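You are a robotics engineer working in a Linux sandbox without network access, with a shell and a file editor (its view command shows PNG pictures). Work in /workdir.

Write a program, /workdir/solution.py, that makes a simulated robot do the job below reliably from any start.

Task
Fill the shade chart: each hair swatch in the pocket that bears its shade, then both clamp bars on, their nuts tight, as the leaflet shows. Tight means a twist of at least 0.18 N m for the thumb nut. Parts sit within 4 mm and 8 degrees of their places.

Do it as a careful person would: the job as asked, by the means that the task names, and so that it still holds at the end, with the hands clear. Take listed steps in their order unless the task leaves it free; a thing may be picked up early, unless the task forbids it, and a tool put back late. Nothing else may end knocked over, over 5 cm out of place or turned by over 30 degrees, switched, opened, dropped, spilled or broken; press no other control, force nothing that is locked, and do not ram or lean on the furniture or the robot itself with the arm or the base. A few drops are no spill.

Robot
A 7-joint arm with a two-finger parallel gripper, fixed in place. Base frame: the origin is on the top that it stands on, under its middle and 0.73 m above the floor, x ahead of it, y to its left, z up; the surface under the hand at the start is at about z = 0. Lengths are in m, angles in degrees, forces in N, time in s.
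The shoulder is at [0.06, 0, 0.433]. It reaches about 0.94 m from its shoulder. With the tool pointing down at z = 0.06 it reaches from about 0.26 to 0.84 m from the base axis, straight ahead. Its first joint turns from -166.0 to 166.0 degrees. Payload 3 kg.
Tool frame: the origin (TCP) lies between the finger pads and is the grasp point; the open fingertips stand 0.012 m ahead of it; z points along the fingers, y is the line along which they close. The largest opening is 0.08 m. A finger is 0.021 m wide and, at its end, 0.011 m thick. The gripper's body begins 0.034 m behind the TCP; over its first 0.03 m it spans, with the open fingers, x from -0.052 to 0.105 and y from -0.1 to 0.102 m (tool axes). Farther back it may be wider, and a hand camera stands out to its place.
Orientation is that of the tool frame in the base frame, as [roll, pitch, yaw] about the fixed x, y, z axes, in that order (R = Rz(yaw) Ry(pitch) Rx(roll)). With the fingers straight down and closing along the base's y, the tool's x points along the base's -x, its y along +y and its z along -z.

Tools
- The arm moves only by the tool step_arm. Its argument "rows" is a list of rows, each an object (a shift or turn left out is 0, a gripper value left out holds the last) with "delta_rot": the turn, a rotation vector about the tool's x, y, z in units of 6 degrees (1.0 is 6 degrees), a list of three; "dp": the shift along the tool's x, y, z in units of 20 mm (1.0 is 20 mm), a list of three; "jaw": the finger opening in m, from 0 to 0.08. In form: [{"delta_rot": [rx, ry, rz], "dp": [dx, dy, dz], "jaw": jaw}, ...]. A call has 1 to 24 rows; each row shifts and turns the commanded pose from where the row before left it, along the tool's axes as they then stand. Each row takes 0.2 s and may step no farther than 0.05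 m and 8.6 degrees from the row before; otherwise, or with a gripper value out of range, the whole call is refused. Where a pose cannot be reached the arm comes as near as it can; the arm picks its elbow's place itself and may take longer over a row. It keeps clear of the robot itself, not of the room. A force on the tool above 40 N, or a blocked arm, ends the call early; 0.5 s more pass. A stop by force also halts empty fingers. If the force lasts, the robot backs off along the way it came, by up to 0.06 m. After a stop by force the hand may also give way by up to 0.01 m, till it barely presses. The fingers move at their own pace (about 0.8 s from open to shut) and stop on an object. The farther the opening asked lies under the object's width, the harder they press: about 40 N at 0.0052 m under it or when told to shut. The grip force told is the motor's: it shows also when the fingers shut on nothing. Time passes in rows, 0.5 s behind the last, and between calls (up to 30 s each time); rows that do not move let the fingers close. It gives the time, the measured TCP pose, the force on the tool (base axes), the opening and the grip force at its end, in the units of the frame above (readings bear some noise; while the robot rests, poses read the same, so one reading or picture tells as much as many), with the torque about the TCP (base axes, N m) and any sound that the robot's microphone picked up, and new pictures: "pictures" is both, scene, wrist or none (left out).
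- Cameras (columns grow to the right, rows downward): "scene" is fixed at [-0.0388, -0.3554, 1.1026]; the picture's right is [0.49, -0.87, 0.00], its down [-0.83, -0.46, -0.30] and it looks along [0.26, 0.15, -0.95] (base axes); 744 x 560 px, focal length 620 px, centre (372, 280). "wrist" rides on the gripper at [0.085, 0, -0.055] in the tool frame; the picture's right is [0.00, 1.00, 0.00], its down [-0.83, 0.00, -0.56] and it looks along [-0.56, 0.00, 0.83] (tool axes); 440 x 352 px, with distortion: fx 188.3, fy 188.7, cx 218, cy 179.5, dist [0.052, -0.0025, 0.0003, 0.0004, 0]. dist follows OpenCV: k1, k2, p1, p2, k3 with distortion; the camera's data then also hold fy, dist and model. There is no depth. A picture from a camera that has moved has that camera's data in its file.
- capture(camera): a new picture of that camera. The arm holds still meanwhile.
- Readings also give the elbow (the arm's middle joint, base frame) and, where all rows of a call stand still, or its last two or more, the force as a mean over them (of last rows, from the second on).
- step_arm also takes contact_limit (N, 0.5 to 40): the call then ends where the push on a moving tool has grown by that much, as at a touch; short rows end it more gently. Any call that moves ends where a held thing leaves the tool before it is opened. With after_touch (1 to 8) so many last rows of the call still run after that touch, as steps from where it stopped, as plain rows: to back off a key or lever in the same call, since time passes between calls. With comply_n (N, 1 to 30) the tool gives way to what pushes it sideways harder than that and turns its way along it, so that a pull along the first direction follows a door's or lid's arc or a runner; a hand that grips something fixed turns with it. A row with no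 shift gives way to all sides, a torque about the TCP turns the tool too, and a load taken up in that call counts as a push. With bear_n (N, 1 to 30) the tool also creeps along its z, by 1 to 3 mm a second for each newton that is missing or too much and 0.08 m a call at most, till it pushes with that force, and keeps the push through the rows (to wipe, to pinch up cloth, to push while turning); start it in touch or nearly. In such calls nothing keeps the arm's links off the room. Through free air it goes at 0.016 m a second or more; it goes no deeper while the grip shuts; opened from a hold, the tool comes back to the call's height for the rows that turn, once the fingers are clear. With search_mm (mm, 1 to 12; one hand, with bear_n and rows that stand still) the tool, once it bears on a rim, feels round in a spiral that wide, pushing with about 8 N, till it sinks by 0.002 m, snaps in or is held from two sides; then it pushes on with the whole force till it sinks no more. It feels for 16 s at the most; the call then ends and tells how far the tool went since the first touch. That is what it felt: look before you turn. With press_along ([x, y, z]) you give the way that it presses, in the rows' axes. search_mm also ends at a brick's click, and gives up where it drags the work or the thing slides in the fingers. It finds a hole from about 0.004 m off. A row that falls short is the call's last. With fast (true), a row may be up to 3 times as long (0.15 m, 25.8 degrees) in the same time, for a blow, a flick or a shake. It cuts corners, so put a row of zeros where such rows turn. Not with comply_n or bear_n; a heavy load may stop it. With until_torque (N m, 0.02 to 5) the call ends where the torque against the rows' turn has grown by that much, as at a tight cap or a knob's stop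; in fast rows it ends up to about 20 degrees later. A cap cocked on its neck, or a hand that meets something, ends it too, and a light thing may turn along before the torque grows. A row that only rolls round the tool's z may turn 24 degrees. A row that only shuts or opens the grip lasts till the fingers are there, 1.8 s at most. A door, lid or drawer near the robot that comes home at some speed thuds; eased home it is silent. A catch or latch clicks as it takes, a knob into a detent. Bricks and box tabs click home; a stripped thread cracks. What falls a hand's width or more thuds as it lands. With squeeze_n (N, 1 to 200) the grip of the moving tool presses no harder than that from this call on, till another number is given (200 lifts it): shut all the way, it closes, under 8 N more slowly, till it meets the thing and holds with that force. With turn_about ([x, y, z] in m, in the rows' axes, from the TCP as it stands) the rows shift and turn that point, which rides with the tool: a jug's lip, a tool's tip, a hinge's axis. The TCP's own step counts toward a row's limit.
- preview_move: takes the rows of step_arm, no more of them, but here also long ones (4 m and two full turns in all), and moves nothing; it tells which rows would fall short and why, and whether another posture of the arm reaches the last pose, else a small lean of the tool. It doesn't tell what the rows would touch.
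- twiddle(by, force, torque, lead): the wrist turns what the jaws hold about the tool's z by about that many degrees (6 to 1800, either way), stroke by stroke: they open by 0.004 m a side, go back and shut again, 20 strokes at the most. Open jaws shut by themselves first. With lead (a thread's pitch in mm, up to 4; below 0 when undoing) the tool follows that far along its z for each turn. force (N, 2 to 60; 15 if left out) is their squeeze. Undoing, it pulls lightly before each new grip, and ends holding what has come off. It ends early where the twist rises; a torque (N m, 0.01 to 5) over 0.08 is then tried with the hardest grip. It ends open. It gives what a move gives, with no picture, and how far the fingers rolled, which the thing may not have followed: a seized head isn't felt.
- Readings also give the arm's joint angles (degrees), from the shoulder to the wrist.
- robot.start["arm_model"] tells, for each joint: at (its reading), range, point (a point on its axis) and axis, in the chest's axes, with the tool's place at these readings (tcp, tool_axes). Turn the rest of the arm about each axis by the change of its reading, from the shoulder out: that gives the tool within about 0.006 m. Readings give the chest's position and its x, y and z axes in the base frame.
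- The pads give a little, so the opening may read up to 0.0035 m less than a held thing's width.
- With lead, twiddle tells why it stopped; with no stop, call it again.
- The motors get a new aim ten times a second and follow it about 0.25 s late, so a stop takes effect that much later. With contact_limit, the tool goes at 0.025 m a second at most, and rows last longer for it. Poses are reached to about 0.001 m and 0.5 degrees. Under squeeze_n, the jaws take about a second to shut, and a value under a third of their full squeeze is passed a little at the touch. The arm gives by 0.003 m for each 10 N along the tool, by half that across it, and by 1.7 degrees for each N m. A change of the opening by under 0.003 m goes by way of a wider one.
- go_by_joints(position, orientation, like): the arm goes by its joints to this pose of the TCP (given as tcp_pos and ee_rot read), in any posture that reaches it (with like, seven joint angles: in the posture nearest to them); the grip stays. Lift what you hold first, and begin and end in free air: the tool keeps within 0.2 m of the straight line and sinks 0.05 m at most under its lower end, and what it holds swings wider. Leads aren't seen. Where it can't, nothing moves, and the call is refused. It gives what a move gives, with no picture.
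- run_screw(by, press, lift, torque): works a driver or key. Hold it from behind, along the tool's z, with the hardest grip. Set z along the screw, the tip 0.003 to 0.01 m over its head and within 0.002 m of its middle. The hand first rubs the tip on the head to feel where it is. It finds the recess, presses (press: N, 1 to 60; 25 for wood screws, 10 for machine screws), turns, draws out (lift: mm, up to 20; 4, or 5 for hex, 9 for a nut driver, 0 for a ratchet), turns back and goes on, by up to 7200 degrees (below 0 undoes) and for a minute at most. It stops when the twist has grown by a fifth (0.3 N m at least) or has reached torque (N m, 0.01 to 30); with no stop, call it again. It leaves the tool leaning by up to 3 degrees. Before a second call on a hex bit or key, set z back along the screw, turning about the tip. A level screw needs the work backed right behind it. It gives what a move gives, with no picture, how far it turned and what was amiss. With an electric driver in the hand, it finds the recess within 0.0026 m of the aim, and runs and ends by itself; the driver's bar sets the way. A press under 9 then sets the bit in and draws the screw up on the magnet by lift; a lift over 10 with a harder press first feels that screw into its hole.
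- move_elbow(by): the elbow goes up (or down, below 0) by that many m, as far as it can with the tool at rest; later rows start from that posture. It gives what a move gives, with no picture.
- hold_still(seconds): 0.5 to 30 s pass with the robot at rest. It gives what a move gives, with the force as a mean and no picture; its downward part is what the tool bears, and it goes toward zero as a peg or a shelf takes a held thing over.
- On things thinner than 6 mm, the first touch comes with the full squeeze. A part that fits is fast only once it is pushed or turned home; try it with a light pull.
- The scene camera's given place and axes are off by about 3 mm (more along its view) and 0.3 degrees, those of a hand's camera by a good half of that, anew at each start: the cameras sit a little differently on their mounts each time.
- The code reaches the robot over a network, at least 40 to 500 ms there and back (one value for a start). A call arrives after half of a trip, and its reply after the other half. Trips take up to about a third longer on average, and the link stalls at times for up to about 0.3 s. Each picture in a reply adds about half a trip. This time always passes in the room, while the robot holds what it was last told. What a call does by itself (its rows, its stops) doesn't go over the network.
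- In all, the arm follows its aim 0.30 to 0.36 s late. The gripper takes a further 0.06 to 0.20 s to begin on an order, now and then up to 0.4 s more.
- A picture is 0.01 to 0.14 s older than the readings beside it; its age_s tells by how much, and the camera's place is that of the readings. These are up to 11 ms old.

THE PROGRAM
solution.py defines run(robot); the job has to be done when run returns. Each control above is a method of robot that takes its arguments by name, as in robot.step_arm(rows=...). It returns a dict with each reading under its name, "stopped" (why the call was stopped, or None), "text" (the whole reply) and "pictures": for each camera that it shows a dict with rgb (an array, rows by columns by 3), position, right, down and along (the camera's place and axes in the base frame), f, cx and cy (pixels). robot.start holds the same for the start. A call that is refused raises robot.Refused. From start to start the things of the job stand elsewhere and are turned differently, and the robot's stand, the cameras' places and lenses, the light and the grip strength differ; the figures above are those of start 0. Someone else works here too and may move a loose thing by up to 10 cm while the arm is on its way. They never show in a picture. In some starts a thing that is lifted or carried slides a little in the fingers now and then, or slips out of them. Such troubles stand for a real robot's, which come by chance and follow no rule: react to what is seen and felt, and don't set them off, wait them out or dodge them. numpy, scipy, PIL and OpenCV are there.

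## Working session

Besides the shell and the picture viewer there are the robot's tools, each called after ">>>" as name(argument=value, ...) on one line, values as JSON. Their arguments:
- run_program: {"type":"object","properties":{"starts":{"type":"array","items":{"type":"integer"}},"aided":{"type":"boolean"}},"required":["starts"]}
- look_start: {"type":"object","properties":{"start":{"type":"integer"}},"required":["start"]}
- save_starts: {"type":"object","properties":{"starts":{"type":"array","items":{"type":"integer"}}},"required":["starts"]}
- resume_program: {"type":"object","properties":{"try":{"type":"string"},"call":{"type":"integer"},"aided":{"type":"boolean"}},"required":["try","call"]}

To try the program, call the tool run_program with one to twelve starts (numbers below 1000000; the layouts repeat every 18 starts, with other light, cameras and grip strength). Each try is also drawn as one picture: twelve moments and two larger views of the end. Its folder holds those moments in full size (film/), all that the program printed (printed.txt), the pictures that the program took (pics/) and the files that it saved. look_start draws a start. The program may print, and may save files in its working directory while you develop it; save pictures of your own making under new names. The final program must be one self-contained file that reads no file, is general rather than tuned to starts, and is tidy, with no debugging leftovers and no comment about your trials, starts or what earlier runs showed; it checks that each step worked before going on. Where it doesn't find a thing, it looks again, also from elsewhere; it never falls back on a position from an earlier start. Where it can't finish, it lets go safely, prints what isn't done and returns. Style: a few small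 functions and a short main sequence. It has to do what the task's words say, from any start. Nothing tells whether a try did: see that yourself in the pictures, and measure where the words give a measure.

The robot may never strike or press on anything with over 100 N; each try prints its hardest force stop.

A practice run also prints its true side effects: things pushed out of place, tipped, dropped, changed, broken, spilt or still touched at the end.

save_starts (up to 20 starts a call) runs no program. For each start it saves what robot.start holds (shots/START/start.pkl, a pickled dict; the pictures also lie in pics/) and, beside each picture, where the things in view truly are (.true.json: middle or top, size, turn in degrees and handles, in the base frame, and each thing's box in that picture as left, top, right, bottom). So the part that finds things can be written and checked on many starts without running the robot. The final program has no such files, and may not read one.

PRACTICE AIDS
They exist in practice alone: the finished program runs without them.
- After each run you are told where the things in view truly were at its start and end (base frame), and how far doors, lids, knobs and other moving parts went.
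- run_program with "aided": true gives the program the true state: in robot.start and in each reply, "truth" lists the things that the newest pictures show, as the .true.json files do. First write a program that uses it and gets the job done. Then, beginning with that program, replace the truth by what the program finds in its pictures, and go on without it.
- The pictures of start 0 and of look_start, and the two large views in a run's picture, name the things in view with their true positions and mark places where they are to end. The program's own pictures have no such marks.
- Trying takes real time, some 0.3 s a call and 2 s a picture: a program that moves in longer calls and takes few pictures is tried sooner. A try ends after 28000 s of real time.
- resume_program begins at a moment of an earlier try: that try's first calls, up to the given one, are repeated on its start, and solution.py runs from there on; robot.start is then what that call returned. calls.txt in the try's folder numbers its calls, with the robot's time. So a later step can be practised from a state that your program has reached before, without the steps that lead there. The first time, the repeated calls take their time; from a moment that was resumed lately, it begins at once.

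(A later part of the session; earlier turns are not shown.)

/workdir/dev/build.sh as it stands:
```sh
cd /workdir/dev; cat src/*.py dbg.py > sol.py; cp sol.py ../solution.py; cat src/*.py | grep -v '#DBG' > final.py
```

>>> run_program(starts=[112,113,114,115,116,117,118,119,120,121,122,123], aided=false)

```text
start 112: the program ran to its end; ended at 1334 s after 605 calls; force stops 0; side effects: none; picture: runs/039_start112/film.png
truly, at the start (base frame, m): black hair swatch middle [0.432, 0.143, 0.009], turned -117.0 degrees; brown hair swatch middle [0.328, -0.355, 0.009], turned -77.0 degrees; cream hair swatch middle [0.128, -0.262, 0.009], turned -83.0 degrees; grey hair swatch middle [0.331, -0.538, 0.009], turned -69.0 degrees; orange hair swatch middle [0.489, 0.168, 0.009], turned -118.0 degrees; red hair swatch middle [0.235, -0.508, 0.009], turned -93.0 degrees; pink hair swatch middle [0.308, 0.148, 0.009], turned -100.0 degrees; purple hair swatch middle [0.286, -0.446, 0.009], turned -101.0 degrees; blue hair swatch middle [0.409, 0.248, 0.009], turned -134.0 degrees; teal hair swatch middle [0.305, 0.342, 0.009], turned -102.0 degrees; green hair swatch middle [0.17, -0.411, 0.009], turned -57.0 degrees; clamp bar middle [0.307, 0.111, 0.006], turned -18.0 degrees; clamp bar middle [0.279, -0.31, 0.006], turned -10.0 degrees; thumb nut middle [0.484, 0.096, 0.009], turned -139.0 degrees; thumb nut middle [0.423, -0.403, 0.009], turned -113.0 degrees; leaflet middle [0.593, -0.145, 0.133], turned -100.0 degrees
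truly, at the end (base frame, m): black hair swatch middle [0.353, 0.014, 0.019], turned -101.0 degrees; brown hair swatch middle [0.347, -0.022, 0.019], turned -102.0 degrees; gold hair swatch middle [0.339, -0.062, 0.019], turned -98.0 degrees; cream hair swatch middle [0.326, -0.136, 0.019], turned -99.0 degrees; grey hair swatch middle [0.319, -0.174, 0.019], turned -98.0 degrees; orange hair swatch middle [0.313, -0.21, 0.019], turned -100.0 degrees; red hair swatch middle [0.25, 0.033, 0.019], turned -101.0 degrees; pink hair swatch middle [0.243, -0.004, 0.019], turned -99.0 degrees; purple hair swatch middle [0.236, -0.041, 0.019], turned -100.0 degrees; blue hair swatch middle [0.222, -0.117, 0.019], turned -99.0 degrees; teal hair swatch middle [0.216, -0.153, 0.019], turned -102.0 degrees; green hair swatch middle [0.209, -0.191, 0.019], turned -101.0 degrees; clamp bar middle [0.36, -0.102, 0.035], turned -100.0 degrees; clamp bar middle [0.256, -0.084, 0.035], turned -100.0 degrees; thumb nut middle [0.36, -0.103, 0.05], turned 70.0 degrees; thumb nut middle [0.257, -0.084, 0.05], turned -65.0 degrees
swatch 10: the fingers closed to 0 mm
swatch 5: it is not to be seen
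swatch 5: the fingers closed to 0 mm
The chart is filled, both bars are on and both nuts are tight.

start 113: the program ran to its end; ended at 1178 s after 506 calls; force stops 0; side effects: none; picture: runs/039_start113/film.png
truly, at the start (base frame, m): black hair swatch middle [0.43, 0.132, 0.009], turned -114.0 degrees; brown hair swatch middle [0.326, -0.375, 0.009], turned -104.0 degrees; gold hair swatch middle [0.252, 0.259, 0.009], turned -110.0 degrees; cream hair swatch middle [0.158, -0.325, 0.009], turned -91.0 degrees; grey hair swatch middle [0.282, -0.512, 0.009], turned -128.0 degrees; orange hair swatch middle [0.391, 0.228, 0.009], turned -99.0 degrees; pink hair swatch middle [0.306, 0.159, 0.009], turned -114.0 degrees; purple hair swatch middle [0.377, -0.468, 0.009], turned -122.0 degrees; blue hair swatch middle [0.481, 0.255, 0.009], turned -102.0 degrees; teal hair swatch middle [0.187, 0.332, 0.009], turned -88.0 degrees; green hair swatch middle [0.191, -0.432, 0.009], turned -111.0 degrees; clamp bar middle [0.358, 0.119, 0.006], turned -10.0 degrees; clamp bar middle [0.279, -0.31, 0.006], turned -10.0 degrees; thumb nut middle [0.534, 0.142, 0.009], turned -100.0 degrees; thumb nut middle [0.438, -0.435, 0.009], turned -112.0 degrees; leaflet middle [0.593, -0.145, 0.133], turned -100.0 degrees
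truly, at the end (base frame, m): black hair swatch middle [0.353, 0.014, 0.019], turned -101.0 degrees; brown hair swatch middle [0.347, -0.022, 0.019], turned -102.0 degrees; gold hair swatch middle [0.339, -0.061, 0.019], turned -99.0 degrees; cream hair swatch middle [0.326, -0.136, 0.019], turned -98.0 degrees; grey hair swatch middle [0.319, -0.174, 0.019], turned -98.0 degrees; orange hair swatch middle [0.312, -0.21, 0.019], turned -100.0 degrees; red hair swatch middle [0.25, 0.033, 0.019], turned -100.0 degrees; pink hair swatch middle [0.243, -0.004, 0.019], turned -100.0 degrees; purple hair swatch middle [0.236, -0.042, 0.019], turned -99.0 degrees; blue hair swatch middle [0.223, -0.116, 0.019], turned -101.0 degrees; teal hair swatch middle [0.216, -0.154, 0.019], turned -99.0 degrees; green hair swatch middle [0.209, -0.191, 0.019], turned -100.0 degrees; clamp bar middle [0.257, -0.084, 0.035], turned -100.0 degrees; clamp bar middle [0.36, -0.103, 0.035], turned -100.0 degrees; thumb nut middle [0.36, -0.103, 0.05], turned 138.0 degrees; thumb nut middle [0.257, -0.084, 0.05], turned -39.0 degrees
swatch 12: it has slipped out of the fingers
The chart is filled, both bars are on and both nuts are tight.

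start 114: the program ran to its end; ended at 1379 s after 569 calls; force stops 0; side effects: none; picture: runs/039_start114/film.png
truly, at the start (base frame, m): black hair swatch middle [0.48, 0.224, 0.009], turned -125.0 degrees; brown hair swatch middle [0.292, -0.278, 0.009], turned -126.0 degrees; gold hair swatch middle [0.201, 0.29, 0.009], turned -75.0 degrees; cream hair swatch middle [0.151, -0.249, 0.009], turned -133.0 degrees; grey hair swatch middle [0.407, -0.438, 0.009], turned -102.0 degrees; orange hair swatch middle [0.397, 0.269, 0.009], turned -89.0 degrees; red hair swatch middle [0.2, -0.446, 0.009], turned -133.0 degrees; pink hair swatch middle [0.282, 0.258, 0.009], turned -86.0 degrees; purple hair swatch middle [0.259, -0.394, 0.009], turned -87.0 degrees; blue hair swatch middle [0.486, 0.304, 0.009], turned -117.0 degrees; teal hair swatch middle [0.155, 0.369, 0.009], turned -98.0 degrees; clamp bar middle [0.349, 0.181, 0.006], turned -2.0 degrees; clamp bar middle [0.28, -0.239, 0.006], turned -10.0 degrees; thumb nut middle [0.554, 0.259, 0.009], turned -77.0 degrees; thumb nut middle [0.371, -0.347, 0.009], turned -67.0 degrees; leaflet middle [0.593, -0.075, 0.133], turned -100.0 degrees
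truly, at the end (base frame, m): black hair swatch middle [0.353, 0.085, 0.019], turned -101.0 degrees; brown hair swatch middle [0.347, 0.048, 0.019], turned -101.0 degrees; gold hair swatch middle [0.339, 0.01, 0.019], turned -100.0 degrees; cream hair swatch middle [0.326, -0.064, 0.019], turned -101.0 degrees; grey hair swatch middle [0.319, -0.102, 0.019], turned -101.0 degrees; orange hair swatch middle [0.312, -0.139, 0.019], turned -100.0 degrees; red hair swatch middle [0.25, 0.104, 0.019], turned -99.0 degrees; pink hair swatch middle [0.243, 0.066, 0.019], turned -100.0 degrees; purple hair swatch middle [0.236, 0.028, 0.019], turned -98.0 degrees; blue hair swatch middle [0.223, -0.046, 0.019], turned -101.0 degrees; teal hair swatch middle [0.216, -0.083, 0.019], turned -99.0 degrees; green hair swatch middle [0.209, -0.122, 0.019], turned -98.0 degrees; clamp bar middle [0.36, -0.032, 0.035], turned 79.0 degrees; clamp bar middle [0.257, -0.013, 0.035], turned 80.0 degrees; thumb nut middle [0.257, -0.013, 0.05], turned -153.0 degrees; thumb nut middle [0.36, -0.032, 0.05], turned -55.0 degrees
swatch 9: it has slipped out of the fingers
swatch 9: the arm cannot reach there
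swatch 9: the arm cannot reach there
near nut: the fingers met something on the way down
The chart is filled, both bars are on and both nuts are tight.

start 115: the program ran to its end; ended at 1153 s after 481 calls; force stops 0; side effects: none; picture: runs/039_start115/film.png
truly, at the start (base frame, m): black hair swatch middle [0.39, 0.161, 0.009], turned -83.0 degrees; brown hair swatch middle [0.32, -0.359, 0.009], turned -106.0 degrees; gold hair swatch middle [0.159, 0.267, 0.009], turned -94.0 degrees; cream hair swatch middle [0.144, -0.244, 0.009], turned -104.0 degrees; grey hair swatch middle [0.264, -0.536, 0.009], turned -83.0 degrees; orange hair swatch middle [0.456, 0.241, 0.009], turned -119.0 degrees; red hair swatch middle [0.113, -0.463, 0.009], turned -122.0 degrees; pink hair swatch middle [0.219, 0.189, 0.009], turned -118.0 degrees; purple hair swatch middle [0.282, -0.42, 0.009], turned -120.0 degrees; blue hair swatch middle [0.423, 0.327, 0.009], turned -72.0 degrees; teal hair swatch middle [0.237, 0.303, 0.009], turned -127.0 degrees; green hair swatch middle [0.089, -0.365, 0.009], turned -58.0 degrees; clamp bar middle [0.351, 0.107, 0.006], turned -7.0 degrees; clamp bar middle [0.279, -0.31, 0.006], turned -10.0 degrees; thumb nut middle [0.521, 0.144, 0.009], turned -96.0 degrees; thumb nut middle [0.388, -0.454, 0.009], turned -135.0 degrees
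truly, at the end (base frame, m): black hair swatch middle [0.353, 0.014, 0.019], turned -100.0 degrees; brown hair swatch middle [0.346, -0.023, 0.019], turned -101.0 degrees; gold hair swatch middle [0.339, -0.061, 0.019], turned -99.0 degrees; cream hair swatch middle [0.326, -0.135, 0.019], turned -100.0 degrees; grey hair swatch middle [0.319, -0.173, 0.019], turned -98.0 degrees; orange hair swatch middle [0.312, -0.211, 0.019], turned -100.0 degrees; red hair swatch middle [0.25, 0.033, 0.019], turned -100.0 degrees; pink hair swatch middle [0.243, -0.004, 0.019], turned -101.0 degrees; purple hair swatch middle [0.236, -0.04, 0.019], turned -102.0 degrees; blue hair swatch middle [0.222, -0.117, 0.019], turned -100.0 degrees; teal hair swatch middle [0.216, -0.153, 0.019], turned -101.0 degrees; green hair swatch middle [0.209, -0.19, 0.019], turned -101.0 degrees; clamp bar middle [0.36, -0.104, 0.035], turned -100.0 degrees; clamp bar middle [0.256, -0.084, 0.035], turned -100.0 degrees; thumb nut middle [0.36, -0.103, 0.05], turned 148.0 degrees; thumb nut middle [0.257, -0.084, 0.05], turned -123.0 degrees
swatch 1: it has slipped out of the fingers
The chart is filled, both bars are on and both nuts are tight.

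start 116: the program ran to its end; ended at 1204 s after 475 calls; force stops 0; side effects: none; picture: runs/039_start116/film.png
truly, at the start (base frame, m): black hair swatch middle [0.455, 0.203, 0.009], turned -84.0 degrees; brown hair swatch middle [0.3, -0.291, 0.009], turned -119.0 degrees; gold hair swatch middle [0.133, 0.296, 0.009], turned -108.0 degrees; cream hair swatch middle [0.174, -0.271, 0.009], turned -77.0 degrees; grey hair swatch middle [0.436, -0.424, 0.009], turned -122.0 degrees; orange hair swatch middle [0.376, 0.288, 0.009], turned -87.0 degrees; red hair swatch middle [0.259, -0.46, 0.009], turned -81.0 degrees; pink hair swatch middle [0.258, 0.256, 0.009], turned -126.0 degrees; purple hair swatch middle [0.319, -0.211, 0.009], turned -110.0 degrees; blue hair swatch middle [0.471, 0.382, 0.009], turned -98.0 degrees; teal hair swatch middle [0.273, 0.415, 0.009], turned -106.0 degrees; clamp bar middle [0.358, 0.19, 0.006], turned -10.0 degrees; clamp bar middle [0.28, -0.239, 0.006], turned -10.0 degrees; thumb nut middle [0.55, 0.238, 0.009], turned -87.0 degrees; thumb nut middle [0.484, -0.348, 0.009], turned -111.0 degrees; leaflet middle [0.589, -0.072, 0.133], turned -100.0 degrees
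truly, at the end (base frame, m): black hair swatch middle [0.354, 0.085, 0.019], turned -101.0 degrees; brown hair swatch middle [0.347, 0.047, 0.019], turned -99.0 degrees; gold hair swatch middle [0.34, 0.01, 0.019], turned -101.0 degrees; cream hair swatch middle [0.326, -0.064, 0.019], turned -102.0 degrees; grey hair swatch middle [0.319, -0.103, 0.019], turned -98.0 degrees; orange hair swatch middle [0.313, -0.139, 0.019], turned -100.0 degrees; red hair swatch middle [0.25, 0.105, 0.019], turned -101.0 degrees; pink hair swatch middle [0.243, 0.067, 0.019], turned -100.0 degrees; purple hair swatch middle [0.237, 0.029, 0.019], turned -100.0 degrees; blue hair swatch middle [0.222, -0.046, 0.019], turned -99.0 degrees; teal hair swatch middle [0.216, -0.083, 0.019], turned -100.0 degrees; green hair swatch middle [0.209, -0.12, 0.019], turned -100.0 degrees; clamp bar middle [0.359, -0.032, 0.035], turned 80.0 degrees; clamp bar middle [0.257, -0.012, 0.035], turned 79.0 degrees; thumb nut middle [0.36, -0.032, 0.05], turned -179.0 degrees; thumb nut middle [0.257, -0.013, 0.05], turned -49.0 degrees
swatch 12: it did not go in
The chart is filled, both bars are on and both nuts are tight.

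start 117: the program ran to its end; ended at 1008 s after 436 calls; force stops 0; side effects: none; picture: runs/039_start117/film.png
truly, at the start (base frame, m): black hair swatch middle [0.437, 0.239, 0.009], turned -112.0 degrees; brown hair swatch middle [0.379, -0.318, 0.009], turned -114.0 degrees; gold hair swatch middle [0.206, 0.327, 0.009], turned -88.0 degrees; cream hair swatch middle [0.165, -0.186, 0.009], turned -123.0 degrees; grey hair swatch middle [0.295, -0.466, 0.009], turned -104.0 degrees; orange hair swatch middle [0.485, 0.28, 0.009], turned -121.0 degrees; red hair swatch middle [0.175, -0.445, 0.009], turned -123.0 degrees; pink hair swatch middle [0.282, 0.169, 0.009], turned -104.0 degrees; purple hair swatch middle [0.247, -0.314, 0.009], turned -124.0 degrees; blue hair swatch middle [0.454, 0.375, 0.009], turned -117.0 degrees; teal hair swatch middle [0.136, 0.372, 0.009], turned -79.0 degrees; green hair swatch middle [0.129, -0.317, 0.009], turned -119.0 degrees; clamp bar middle [0.344, 0.182, 0.006], turned -18.0 degrees; clamp bar middle [0.28, -0.239, 0.006], turned -10.0 degrees; thumb nut middle [0.549, 0.228, 0.009], turned -81.0 degrees; thumb nut middle [0.462, -0.341, 0.009], turned -95.0 degrees
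truly, at the end (base frame, m): black hair swatch middle [0.354, 0.086, 0.019], turned -101.0 degrees; brown hair swatch middle [0.347, 0.049, 0.019], turned -103.0 degrees; gold hair swatch middle [0.34, 0.011, 0.019], turned -100.0 degrees; cream hair swatch middle [0.326, -0.064, 0.019], turned -101.0 degrees; grey hair swatch middle [0.319, -0.103, 0.019], turned -98.0 degrees; orange hair swatch middle [0.312, -0.14, 0.019], turned -99.0 degrees; red hair swatch middle [0.25, 0.105, 0.019], turned -101.0 degrees; pink hair swatch middle [0.243, 0.065, 0.019], turned -98.0 degrees; purple hair swatch middle [0.236, 0.029, 0.019], turned -100.0 degrees; blue hair swatch middle [0.222, -0.045, 0.019], turned -101.0 degrees; teal hair swatch middle [0.216, -0.082, 0.019], turned -101.0 degrees; green hair swatch middle [0.209, -0.12, 0.019], turned -100.0 degrees; clamp bar middle [0.359, -0.032, 0.035], turned -100.0 degrees; clamp bar middle [0.257, -0.014, 0.035], turned 80.0 degrees; thumb nut middle [0.36, -0.032, 0.05], turned -169.0 degrees; thumb nut middle [0.257, -0.013, 0.05], turned -38.0 degrees
swatch 2: the fingers closed to 0 mm
The chart is filled, both bars are on and both nuts are tight.

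start 118: the program ran to its end; ended at 1194 s after 684 calls; force stops 0; side effects: none; picture: runs/039_start118/film.png
truly, at the start (base frame, m): black hair swatch middle [0.458, 0.123, 0.009], turned -106.0 degrees; brown hair swatch middle [0.318, -0.363, 0.009], turned -94.0 degrees; cream hair swatch middle [0.093, -0.331, 0.009], turned -69.0 degrees; grey hair swatch middle [0.293, -0.517, 0.009], turned -122.0 degrees; orange hair swatch middle [0.478, 0.246, 0.009], turned -92.0 degrees; red hair swatch middle [0.16, -0.484, 0.009], turned -97.0 degrees; pink hair swatch middle [0.311, 0.193, 0.009], turned -121.0 degrees; purple hair swatch middle [0.231, -0.332, 0.009], turned -115.0 degrees; blue hair swatch middle [0.412, 0.288, 0.009], turned -98.0 degrees; teal hair swatch middle [0.146, 0.293, 0.009], turned -116.0 degrees; green hair swatch middle [0.177, -0.414, 0.009], turned -92.0 degrees; clamp bar middle [0.358, 0.119, 0.006], turned -10.0 degrees; clamp bar middle [0.279, -0.31, 0.006], turned -10.0 degrees; thumb nut middle [0.518, 0.16, 0.009], turned -107.0 degrees; thumb nut middle [0.396, -0.426, 0.009], turned -97.0 degrees
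truly, at the end (base frame, m): black hair swatch middle [0.354, 0.015, 0.019], turned -103.0 degrees; brown hair swatch middle [0.346, -0.023, 0.019], turned -100.0 degrees; gold hair swatch middle [0.34, -0.06, 0.019], turned -101.0 degrees; cream hair swatch middle [0.326, -0.135, 0.019], turned -100.0 degrees; grey hair swatch middle [0.319, -0.172, 0.019], turned -100.0 degrees; orange hair swatch middle [0.312, -0.211, 0.019], turned -100.0 degrees; red hair swatch middle [0.25, 0.034, 0.019], turned -102.0 degrees; pink hair swatch middle [0.243, -0.004, 0.019], turned -101.0 degrees; purple hair swatch middle [0.236, -0.042, 0.019], turned -100.0 degrees; blue hair swatch middle [0.222, -0.116, 0.019], turned -100.0 degrees; teal hair swatch middle [0.216, -0.154, 0.019], turned -99.0 degrees; green hair swatch middle [0.209, -0.191, 0.019], turned -99.0 degrees; clamp bar middle [0.257, -0.084, 0.035], turned -101.0 degrees; clamp bar middle [0.36, -0.103, 0.035], turned -100.0 degrees; thumb nut middle [0.36, -0.103, 0.05], turned 141.0 degrees; thumb nut middle [0.257, -0.084, 0.05], turned -73.0 degrees
swatch 3: there is no room to get there
swatch 3: there is no room to get there
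swatch 3: there is no room to get there
swatch 3: there is no room to get there
swatch 3: there is no room to get there
swatch 4: there is no room to get there
swatch 4: there is no room to get there
swatch 10: the fingers closed to 0 mm
The chart is filled, both bars are on and both nuts are tight.

start 119: the program ran to its end; ended at 1050 s after 453 calls; force stops 1, the hardest at 40 N; side effects: none; picture: runs/039_start119/film.png
truly, at the start (base frame, m): black hair swatch middle [0.393, 0.2, 0.009], turned -102.0 degrees; brown hair swatch middle [0.38, -0.321, 0.009], turned -127.0 degrees; gold hair swatch middle [0.205, 0.353, 0.009], turned -88.0 degrees; grey hair swatch middle [0.316, -0.451, 0.009], turned -102.0 degrees; orange hair swatch middle [0.511, 0.294, 0.009], turned -98.0 degrees; pink hair swatch middle [0.3, 0.259, 0.009], turned -124.0 degrees; purple hair swatch middle [0.289, -0.251, 0.009], turned -101.0 degrees; blue hair swatch middle [0.468, 0.391, 0.009], turned -128.0 degrees; teal hair swatch middle [0.359, 0.386, 0.009], turned -78.0 degrees; green hair swatch middle [0.188, -0.37, 0.009], turned -81.0 degrees; clamp bar middle [0.345, 0.177, 0.006], turned -9.0 degrees; clamp bar middle [0.258, -0.213, 0.006], turned -12.0 degrees; thumb nut middle [0.515, 0.193, 0.009], turned -96.0 degrees; thumb nut middle [0.363, -0.389, 0.009], turned -81.0 degrees; leaflet middle [0.59, -0.069, 0.133], turned -102.0 degrees
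truly, at the end (base frame, m): black hair swatch middle [0.353, 0.086, 0.019], turned -103.0 degrees; brown hair swatch middle [0.346, 0.048, 0.019], turned -101.0 degrees; gold hair swatch middle [0.34, 0.01, 0.019], turned -100.0 degrees; cream hair swatch middle [0.326, -0.065, 0.019], turned -100.0 degrees; grey hair swatch middle [0.319, -0.102, 0.019], turned -99.0 degrees; orange hair swatch middle [0.313, -0.139, 0.019], turned -100.0 degrees; red hair swatch middle [0.25, 0.104, 0.019], turned -101.0 degrees; pink hair swatch middle [0.243, 0.067, 0.019], turned -101.0 degrees; purple hair swatch middle [0.236, 0.028, 0.019], turned -98.0 degrees; blue hair swatch middle [0.222, -0.046, 0.019], turned -100.0 degrees; teal hair swatch middle [0.216, -0.083, 0.019], turned -100.0 degrees; green hair swatch middle [0.209, -0.121, 0.019], turned -99.0 degrees; clamp bar middle [0.257, -0.012, 0.035], turned -100.0 degrees; clamp bar middle [0.36, -0.032, 0.035], turned 80.0 degrees; thumb nut middle [0.36, -0.032, 0.05], turned 138.0 degrees; thumb nut middle [0.257, -0.013, 0.05], turned -72.0 degrees
swatch 11: it has shifted between the fingers
The chart is filled, both bars are on and both nuts are tight.

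start 120: the program ran to its end; ended at 988 s after 421 calls; force stops 0; side effects: none; picture: runs/039_start120/film.png
truly, at the start (base frame, m): black hair swatch middle [0.397, 0.151, 0.009], turned -98.0 degrees; brown hair swatch middle [0.354, -0.362, 0.009], turned -126.0 degrees; cream hair swatch middle [0.05, -0.304, 0.009], turned -97.0 degrees; grey hair swatch middle [0.288, -0.534, 0.009], turned -80.0 degrees; orange hair swatch middle [0.431, 0.222, 0.009], turned -91.0 degrees; red hair swatch middle [0.206, -0.491, 0.009], turned -115.0 degrees; pink hair swatch middle [0.235, 0.117, 0.009], turned -94.0 degrees; purple hair swatch middle [0.298, -0.403, 0.009], turned -128.0 degrees; green hair swatch middle [0.124, -0.402, 0.009], turned -118.0 degrees; clamp bar middle [0.358, 0.119, 0.006], turned -10.0 degrees; clamp bar middle [0.28, -0.31, 0.006], turned -10.0 degrees; thumb nut middle [0.499, 0.158, 0.009], turned -114.0 degrees; thumb nut middle [0.397, -0.44, 0.009], turned -91.0 degrees; leaflet middle [0.593, -0.145, 0.133], turned -100.0 degrees
truly, at the end (base frame, m): black hair swatch middle [0.353, 0.015, 0.019], turned -101.0 degrees; brown hair swatch middle [0.347, -0.022, 0.019], turned -101.0 degrees; gold hair swatch middle [0.339, -0.06, 0.019], turned -100.0 degrees; cream hair swatch middle [0.325, -0.135, 0.019], turned -100.0 degrees; grey hair swatch middle [0.319, -0.173, 0.019], turned -98.0 degrees; orange hair swatch middle [0.313, -0.21, 0.019], turned -100.0 degrees; red hair swatch middle [0.25, 0.032, 0.019], turned -98.0 degrees; pink hair swatch middle [0.243, -0.004, 0.019], turned -100.0 degrees; purple hair swatch middle [0.236, -0.042, 0.019], turned -99.0 degrees; blue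 hair swatch middle [0.223, -0.117, 0.019], turned -98.0 degrees; teal hair swatch middle [0.216, -0.154, 0.019], turned -100.0 degrees; green hair swatch middle [0.209, -0.191, 0.019], turned -100.0 degrees; clamp bar middle [0.36, -0.103, 0.035], turned -101.0 degrees; clamp bar middle [0.257, -0.083, 0.035], turned -100.0 degrees; thumb nut middle [0.36, -0.103, 0.05], turned 142.0 degrees; thumb nut middle [0.257, -0.084, 0.05], turned -80.0 degrees
The chart is filled, both bars are on and both nuts are tight.

start 121: the program ran to its end; ended at 982 s after 437 calls; force stops 0; side effects: none; picture: runs/039_start121/film.png
truly, at the start (base frame, m): black hair swatch middle [0.403, 0.209, 0.009], turned -95.0 degrees; brown hair swatch middle [0.37, -0.327, 0.009], turned -99.0 degrees; gold hair swatch middle [0.181, 0.352, 0.009], turned -84.0 degrees; cream hair swatch middle [0.189, -0.247, 0.009], turned -89.0 degrees; grey hair swatch middle [0.364, -0.457, 0.009], turned -133.0 degrees; orange hair swatch middle [0.452, 0.299, 0.009], turned -79.0 degrees; pink hair swatch middle [0.302, 0.268, 0.009], turned -112.0 degrees; purple hair swatch middle [0.248, -0.397, 0.009], turned -122.0 degrees; blue hair swatch middle [0.458, 0.38, 0.009], turned -122.0 degrees; teal hair swatch middle [0.315, 0.42, 0.009], turned -117.0 degrees; clamp bar middle [0.358, 0.19, 0.006], turned -10.0 degrees; clamp bar middle [0.28, -0.239, 0.006], turned -10.0 degrees; thumb nut middle [0.502, 0.252, 0.009], turned -110.0 degrees; thumb nut middle [0.475, -0.346, 0.009], turned -111.0 degrees; leaflet middle [0.589, -0.067, 0.133], turned -100.0 degrees
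truly, at the end (base frame, m): black hair swatch middle [0.353, 0.085, 0.019], turned -101.0 degrees; brown hair swatch middle [0.346, 0.047, 0.019], turned -101.0 degrees; gold hair swatch middle [0.34, 0.01, 0.019], turned -100.0 degrees; cream hair swatch middle [0.326, -0.063, 0.019], turned -103.0 degrees; grey hair swatch middle [0.319, -0.103, 0.019], turned -98.0 degrees; orange hair swatch middle [0.312, -0.139, 0.019], turned -100.0 degrees; red hair swatch middle [0.25, 0.104, 0.019], turned -100.0 degrees; pink hair swatch middle [0.243, 0.066, 0.019], turned -99.0 degrees; purple hair swatch middle [0.236, 0.028, 0.019], turned -99.0 degrees; blue hair swatch middle [0.222, -0.047, 0.019], turned -98.0 degrees; teal hair swatch middle [0.216, -0.084, 0.019], turned -100.0 degrees; green hair swatch middle [0.209, -0.12, 0.019], turned -100.0 degrees; clamp bar middle [0.36, -0.031, 0.035], turned 80.0 degrees; clamp bar middle [0.256, -0.013, 0.035], turned 80.0 degrees; thumb nut middle [0.36, -0.032, 0.05], turned 153.0 degrees; thumb nut middle [0.257, -0.013, 0.05], turned -54.0 degrees
swatch 1: it is not to be seen
The chart is filled, both bars are on and both nuts are tight.

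start 122: the program ran to its end; ended at 908 s after 415 calls; force stops 0; side effects: none; picture: runs/039_start122/film.png
truly, at the start (base frame, m): black hair swatch middle [0.441, 0.209, 0.009], turned -77.0 degrees; brown hair swatch middle [0.315, -0.278, 0.009], turned -106.0 degrees; gold hair swatch middle [0.193, 0.258, 0.009], turned -120.0 degrees; cream hair swatch middle [0.152, -0.27, 0.009], turned -95.0 degrees; grey hair swatch middle [0.327, -0.432, 0.009], turned -72.0 degrees; orange hair swatch middle [0.515, 0.286, 0.009], turned -59.0 degrees; red hair swatch middle [0.111, -0.41, 0.009], turned -81.0 degrees; pink hair swatch middle [0.317, 0.268, 0.009], turned -142.0 degrees; purple hair swatch middle [0.267, -0.377, 0.009], turned -94.0 degrees; blue hair swatch middle [0.474, 0.375, 0.009], turned -105.0 degrees; teal hair swatch middle [0.214, 0.358, 0.009], turned -81.0 degrees; green hair swatch middle [0.177, -0.343, 0.009], turned -92.0 degrees; clamp bar middle [0.353, 0.172, 0.006], turned -8.0 degrees; clamp bar middle [0.28, -0.239, 0.006], turned -10.0 degrees; thumb nut middle [0.528, 0.196, 0.009], turned -77.0 degrees; thumb nut middle [0.374, -0.363, 0.009], turned -112.0 degrees
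truly, at the end (base frame, m): black hair swatch middle [0.353, 0.085, 0.019], turned -100.0 degrees; brown hair swatch middle [0.346, 0.049, 0.019], turned -102.0 degrees; gold hair swatch middle [0.339, 0.009, 0.019], turned -98.0 degrees; cream hair swatch middle [0.326, -0.065, 0.019], turned -99.0 degrees; grey hair swatch middle [0.319, -0.103, 0.019], turned -98.0 degrees; orange hair swatch middle [0.313, -0.139, 0.019], turned -101.0 degrees; red hair swatch middle [0.25, 0.104, 0.019], turned -100.0 degrees; pink hair swatch middle [0.243, 0.067, 0.019], turned -100.0 degrees; purple hair swatch middle [0.236, 0.029, 0.019], turned -99.0 degrees; blue hair swatch middle [0.222, -0.046, 0.019], turned -101.0 degrees; teal hair swatch middle [0.216, -0.082, 0.019], turned -102.0 degrees; green hair swatch middle [0.209, -0.121, 0.019], turned -100.0 degrees; clamp bar middle [0.257, -0.013, 0.035], turned -100.0 degrees; clamp bar middle [0.36, -0.033, 0.035], turned 80.0 degrees; thumb nut middle [0.36, -0.032, 0.05], turned 173.0 degrees; thumb nut middle [0.257, -0.013, 0.05], turned -97.0 degrees
far bar: the fingers met something on the way down
The chart is filled, both bars are on and both nuts are tight.

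start 123: the program ran to its end; ended at 1315 s after 524 calls; force stops 0; side effects: none; picture: runs/039_start123/film.png
truly, at the start (base frame, m): black hair swatch middle [0.403, 0.08, 0.009], turned -120.0 degrees; brown hair swatch middle [0.231, -0.272, 0.009], turned -120.0 degrees; gold hair swatch middle [0.183, 0.277, 0.009], turned -107.0 degrees; cream hair swatch middle [0.151, -0.312, 0.009], turned -95.0 degrees; grey hair swatch middle [0.319, -0.535, 0.009], turned -89.0 degrees; orange hair swatch middle [0.421, 0.19, 0.009], turned -115.0 degrees; pink hair swatch middle [0.199, 0.165, 0.009], turned -73.0 degrees; purple hair swatch middle [0.417, -0.453, 0.009], turned -110.0 degrees; blue hair swatch middle [0.455, 0.287, 0.009], turned -73.0 degrees; teal hair swatch middle [0.239, 0.331, 0.009], turned -95.0 degrees; green hair swatch middle [0.204, -0.47, 0.009], turned -71.0 degrees; clamp bar middle [0.358, 0.119, 0.006], turned -10.0 degrees; clamp bar middle [0.279, -0.31, 0.006], turned -10.0 degrees; thumb nut middle [0.555, 0.149, 0.009], turned -135.0 degrees; thumb nut middle [0.467, -0.404, 0.009], turned -99.0 degrees; leaflet middle [0.593, -0.145, 0.133], turned -100.0 degrees
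truly, at the end (base frame, m): black hair swatch middle [0.353, 0.014, 0.019], turned -100.0 degrees; brown hair swatch middle [0.347, -0.022, 0.019], turned -103.0 degrees; gold hair swatch middle [0.339, -0.061, 0.019], turned -99.0 degrees; cream hair swatch middle [0.326, -0.136, 0.019], turned -98.0 degrees; grey hair swatch middle [0.319, -0.171, 0.019], turned -102.0 degrees; orange hair swatch middle [0.312, -0.211, 0.019], turned -98.0 degrees; red hair swatch middle [0.25, 0.033, 0.019], turned -100.0 degrees; pink hair swatch middle [0.243, -0.004, 0.019], turned -100.0 degrees; purple hair swatch middle [0.237, -0.04, 0.019], turned -103.0 degrees; blue hair swatch middle [0.222, -0.117, 0.019], turned -99.0 degrees; teal hair swatch middle [0.216, -0.154, 0.019], turned -99.0 degrees; green hair swatch middle [0.209, -0.192, 0.019], turned -98.0 degrees; clamp bar middle [0.256, -0.084, 0.035], turned -100.0 degrees; clamp bar middle [0.36, -0.102, 0.035], turned -100.0 degrees; thumb nut middle [0.36, -0.103, 0.05], turned 123.0 degrees; thumb nut middle [0.257, -0.084, 0.05], turned -15.0 degrees
swatch 1: it has slipped out of the fingers
The chart is filled, both bars are on and both nuts are tight.
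```

View /workdir/runs/039_start118/film.png

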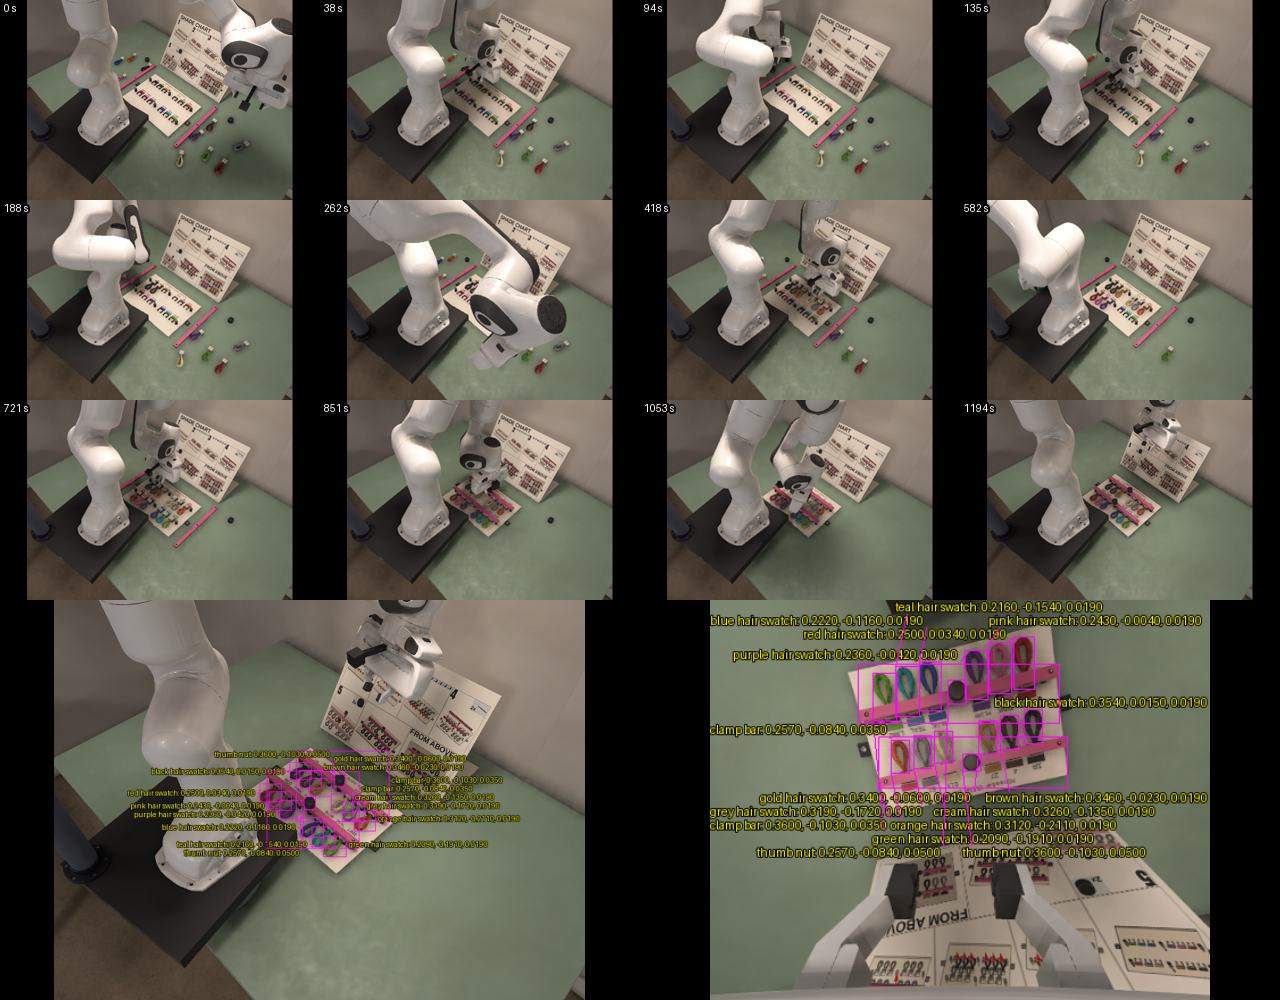

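```bash
cd /workdir/runs; ls 039_start118 039_start118/film; head -5 039_start118/calls.txt; grep -n -i "stop\|force" 039_start119/calls.txt | head; sed -n 55,130p 039_start118/calls.txt | cut -c1-160
```

```text
039_start118:
calls.txt
film
film.png
pics
printed.txt
solution.py

039_start118/film:
00_0s.png
01_38s.png
02_94s.png
03_135s.png
04_188s.png
05_262s.png
06_418s.png
07_582s.png
08_721s.png
09_851s.png
10_1053s.png
11_1194s.png
1 1.8 s step_arm
2 1.9 s preview_move
3 5.5 s step_arm
4 5.7 s preview_move
5 8.3 s step_arm
55 108.8 s preview_move
56 113.0 s step_arm
57 114.1 s preview_move
58 116.3 s step_arm
59 117.5 s step_arm
60 118.6 s step_arm
61 120.2 s step_arm
62 121.6 s step_arm
63 122.1 s preview_move
64 126.7 s step_arm
65 128.0 s step_arm
66 129.1 s step_arm
67 132.5 s step_arm
68 134.5 s step_arm
69 134.8 s preview_move
70 137.2 s step_arm
71 137.5 s preview_move
72 140.4 s step_arm
73 143.1 s preview_move
74 148.7 s step_arm
75 151.1 s step_arm
76 152.2 s step_arm
77 153.4 s step_arm
78 155.0 s step_arm
79 156.4 s step_arm
80 158.2 s preview_move
81 158.5 s preview_move
82 158.7 s preview_move
83 159.0 s preview_move
84 159.2 s preview_move
85 159.5 s preview_move
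86 159.8 s preview_move
87 160.1 s preview_move
88 161.8 s step_arm
89 165.0 s preview_move
90 165.3 s preview_move
91 165.6 s preview_move
92 165.8 s preview_move
93 166.0 s preview_move
94 166.3 s preview_move
95 166.6 s preview_move
96 166.8 s preview_move
97 169.1 s preview_move
98 169.2 s preview_move
99 169.4 s preview_move
100 169.6 s preview_move
101 169.8 s preview_move
102 170.1 s preview_move
103 170.3 s preview_move
104 170.6 s preview_move
105 173.3 s preview_move
106 173.5 s preview_move
107 173.7 s preview_move
108 173.8 s preview_move
109 174.1 s preview_move
110 174.3 s preview_move
111 174.5 s preview_move
112 174.7 s preview_move
113 178.1 s preview_move
114 178.3 s preview_move
115 178.4 s preview_move
116 178.7 s preview_move
117 178.8 s preview_move
118 179.0 s preview_move
119 179.2 s preview_move
120 179.4 s preview_move
121 181.6 s preview_move
122 181.8 s preview_move
123 182.0 s preview_move
124 182.1 s preview_move
125 182.3 s preview_move
126 182.5 s preview_move
127 182.6 s preview_move
128 182.8 s preview_move
129 188.4 s preview_move
130 188.6 s preview_move
```

```bash
cd /workdir/dev; cp final.py final_039.py; sh build.sh; sed -n 130,330p ../runs/039_start118/calls.txt | grep -v preview | cut -c1-100 | head -70
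```

```text
194 229.2 s step_arm
195 232.9 s step_arm
196 234.3 s step_arm
205 237.6 s step_arm
206 242.3 s go_by_joints
208 244.9 s step_arm
210 247.7 s step_arm
212 250.5 s step_arm
214 253.3 s step_arm
216 256.2 s step_arm
218 259.1 s step_arm
220 261.4 s step_arm
221 263.1 s move_elbow
223 266.0 s step_arm
225 269.1 s step_arm
227 272.0 s step_arm
229 275.0 s step_arm
231 278.1 s step_arm
232 279.6 s move_elbow
234 304.7 s step_arm
235 308.5 s step_arm
236 309.7 s move_elbow
238 313.1 s step_arm
239 314.3 s step_arm
240 315.8 s step_arm
241 317.4 s step_arm
243 322.7 s step_arm
244 324.0 s step_arm
245 326.9 s step_arm
246 331.9 s step_arm
247 333.5 s step_arm
249 336.2 s step_arm
251 342.6 s step_arm
253 346.1 s step_arm
254 347.2 s step_arm
255 348.4 s step_arm
256 350.0 s step_arm
257 351.4 s step_arm
259 357.6 s step_arm
260 358.8 s step_arm
261 360.0 s step_arm
262 361.2 s step_arm
263 364.6 s step_arm
264 366.4 s step_arm
266 369.0 s step_arm
268 373.7 s step_arm
270 377.0 s step_arm
271 378.3 s step_arm
272 379.5 s step_arm
273 381.1 s step_arm
274 382.6 s step_arm
276 387.7 s step_arm
277 388.9 s step_arm
278 390.1 s step_arm
279 393.5 s step_arm
280 394.9 s step_arm
282 397.4 s step_arm
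284 400.9 s step_arm
285 402.6 s move_elbow
287 407.5 s step_arm
288 408.7 s step_arm
289 409.9 s step_arm
290 411.4 s step_arm
291 413.0 s step_arm
293 417.8 s step_arm
294 421.2 s step_arm
295 423.2 s step_arm
297 425.9 s step_arm
299 430.2 s step_arm
301 433.6 s step_arm
```

>>> run_program(starts=[118,119,114], aided=false)

```text
start 118: the program ran to its end; ended at 1071 s after 496 calls; force stops 0; side effects: none; picture: runs/040_start118/film.png
truly, at the start (base frame, m): black hair swatch middle [0.458, 0.123, 0.009], turned -106.0 degrees; brown hair swatch middle [0.318, -0.363, 0.009], turned -94.0 degrees; cream hair swatch middle [0.093, -0.331, 0.009], turned -69.0 degrees; grey hair swatch middle [0.293, -0.517, 0.009], turned -122.0 degrees; orange hair swatch middle [0.478, 0.246, 0.009], turned -92.0 degrees; red hair swatch middle [0.16, -0.484, 0.009], turned -97.0 degrees; pink hair swatch middle [0.311, 0.193, 0.009], turned -121.0 degrees; purple hair swatch middle [0.231, -0.332, 0.009], turned -115.0 degrees; blue hair swatch middle [0.412, 0.288, 0.009], turned -98.0 degrees; teal hair swatch middle [0.146, 0.293, 0.009], turned -116.0 degrees; green hair swatch middle [0.177, -0.414, 0.009], turned -92.0 degrees; clamp bar middle [0.358, 0.119, 0.006], turned -10.0 degrees; clamp bar middle [0.279, -0.31, 0.006], turned -10.0 degrees; thumb nut middle [0.518, 0.16, 0.009], turned -107.0 degrees; thumb nut middle [0.396, -0.426, 0.009], turned -97.0 degrees
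truly, at the end (base frame, m): black hair swatch middle [0.354, 0.014, 0.019], turned -100.0 degrees; brown hair swatch middle [0.346, -0.024, 0.019], turned -98.0 degrees; gold hair swatch middle [0.34, -0.061, 0.019], turned -99.0 degrees; cream hair swatch middle [0.326, -0.136, 0.019], turned -100.0 degrees; grey hair swatch middle [0.319, -0.174, 0.019], turned -98.0 degrees; orange hair swatch middle [0.312, -0.211, 0.019], turned -99.0 degrees; red hair swatch middle [0.25, 0.033, 0.019], turned -101.0 degrees; pink hair swatch middle [0.243, -0.004, 0.019], turned -102.0 degrees; purple hair swatch middle [0.236, -0.042, 0.019], turned -99.0 degrees; blue hair swatch middle [0.223, -0.116, 0.019], turned -100.0 degrees; teal hair swatch middle [0.216, -0.154, 0.019], turned -98.0 degrees; green hair swatch middle [0.209, -0.191, 0.019], turned -100.0 degrees; clamp bar middle [0.257, -0.085, 0.035], turned -101.0 degrees; clamp bar middle [0.36, -0.103, 0.035], turned -101.0 degrees; thumb nut middle [0.36, -0.103, 0.05], turned 147.0 degrees; thumb nut middle [0.257, -0.084, 0.05], turned -70.0 degrees
swatch 6: it does not lie where it was seen
swatch 11: the arm cannot reach there
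The chart is filled, both bars are on and both nuts are tight.

start 119: the program ran to its end; ended at 975 s after 416 calls; force stops 1, the hardest at 40 N; side effects: none; picture: runs/040_start119/film.png
truly, at the start (base frame, m): black hair swatch middle [0.393, 0.2, 0.009], turned -102.0 degrees; brown hair swatch middle [0.38, -0.321, 0.009], turned -127.0 degrees; gold hair swatch middle [0.205, 0.353, 0.009], turned -88.0 degrees; grey hair swatch middle [0.316, -0.451, 0.009], turned -102.0 degrees; orange hair swatch middle [0.511, 0.294, 0.009], turned -98.0 degrees; pink hair swatch middle [0.3, 0.259, 0.009], turned -124.0 degrees; purple hair swatch middle [0.289, -0.251, 0.009], turned -101.0 degrees; blue hair swatch middle [0.468, 0.391, 0.009], turned -128.0 degrees; teal hair swatch middle [0.359, 0.386, 0.009], turned -78.0 degrees; green hair swatch middle [0.188, -0.37, 0.009], turned -81.0 degrees; clamp bar middle [0.345, 0.177, 0.006], turned -9.0 degrees; clamp bar middle [0.258, -0.213, 0.006], turned -12.0 degrees; thumb nut middle [0.515, 0.193, 0.009], turned -96.0 degrees; thumb nut middle [0.363, -0.389, 0.009], turned -81.0 degrees; leaflet middle [0.59, -0.069, 0.133], turned -102.0 degrees
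truly, at the end (base frame, m): black hair swatch middle [0.353, 0.085, 0.019], turned -100.0 degrees; brown hair swatch middle [0.346, 0.048, 0.019], turned -100.0 degrees; gold hair swatch middle [0.34, 0.01, 0.019], turned -100.0 degrees; cream hair swatch middle [0.326, -0.064, 0.019], turned -101.0 degrees; grey hair swatch middle [0.319, -0.102, 0.019], turned -99.0 degrees; orange hair swatch middle [0.312, -0.14, 0.019], turned -99.0 degrees; red hair swatch middle [0.25, 0.104, 0.019], turned -100.0 degrees; pink hair swatch middle [0.243, 0.066, 0.019], turned -99.0 degrees; purple hair swatch middle [0.236, 0.028, 0.019], turned -98.0 degrees; blue hair swatch middle [0.222, -0.047, 0.019], turned -98.0 degrees; teal hair swatch middle [0.216, -0.082, 0.019], turned -101.0 degrees; green hair swatch middle [0.209, -0.12, 0.019], turned -101.0 degrees; clamp bar middle [0.256, -0.012, 0.035], turned -100.0 degrees; clamp bar middle [0.36, -0.031, 0.035], turned 80.0 degrees; thumb nut middle [0.36, -0.032, 0.05], turned 142.0 degrees; thumb nut middle [0.257, -0.013, 0.05], turned -64.0 degrees
The chart is filled, both bars are on and both nuts are tight.

start 114: the program ran to its end; ended at 1095 s after 460 calls; force stops 0; side effects: none; picture: runs/040_start114/film.png
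truly, at the start (base frame, m): black hair swatch middle [0.48, 0.224, 0.009], turned -125.0 degrees; brown hair swatch middle [0.292, -0.278, 0.009], turned -126.0 degrees; gold hair swatch middle [0.201, 0.29, 0.009], turned -75.0 degrees; cream hair swatch middle [0.151, -0.249, 0.009], turned -133.0 degrees; grey hair swatch middle [0.407, -0.438, 0.009], turned -102.0 degrees; orange hair swatch middle [0.397, 0.269, 0.009], turned -89.0 degrees; red hair swatch middle [0.2, -0.446, 0.009], turned -133.0 degrees; pink hair swatch middle [0.282, 0.258, 0.009], turned -86.0 degrees; purple hair swatch middle [0.259, -0.394, 0.009], turned -87.0 degrees; blue hair swatch middle [0.486, 0.304, 0.009], turned -117.0 degrees; teal hair swatch middle [0.155, 0.369, 0.009], turned -98.0 degrees; clamp bar middle [0.349, 0.181, 0.006], turned -2.0 degrees; clamp bar middle [0.28, -0.239, 0.006], turned -10.0 degrees; thumb nut middle [0.554, 0.259, 0.009], turned -77.0 degrees; thumb nut middle [0.371, -0.347, 0.009], turned -67.0 degrees; leaflet middle [0.593, -0.075, 0.133], turned -100.0 degrees
truly, at the end (base frame, m): black hair swatch middle [0.353, 0.086, 0.019], turned -102.0 degrees; brown hair swatch middle [0.346, 0.047, 0.019], turned -98.0 degrees; gold hair swatch middle [0.339, 0.01, 0.019], turned -99.0 degrees; cream hair swatch middle [0.326, -0.064, 0.019], turned -101.0 degrees; grey hair swatch middle [0.319, -0.103, 0.019], turned -99.0 degrees; orange hair swatch middle [0.313, -0.139, 0.019], turned -100.0 degrees; red hair swatch middle [0.25, 0.105, 0.019], turned -103.0 degrees; pink hair swatch middle [0.243, 0.067, 0.019], turned -101.0 degrees; purple hair swatch middle [0.236, 0.029, 0.019], turned -100.0 degrees; blue hair swatch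 middle [0.223, -0.046, 0.019], turned -98.0 degrees; teal hair swatch middle [0.215, -0.083, 0.019], turned -100.0 degrees; green hair swatch middle [0.209, -0.12, 0.019], turned -100.0 degrees; clamp bar middle [0.36, -0.032, 0.035], turned 80.0 degrees; clamp bar middle [0.257, -0.013, 0.035], turned 79.0 degrees; thumb nut middle [0.257, -0.013, 0.05], turned -141.0 degrees; thumb nut middle [0.36, -0.032, 0.05], turned -55.0 degrees
swatch 8: its edge does not show between the fingers
near bar: it has slipped out of the fingers
The chart is filled, both bars are on and both nuts are tight.
```

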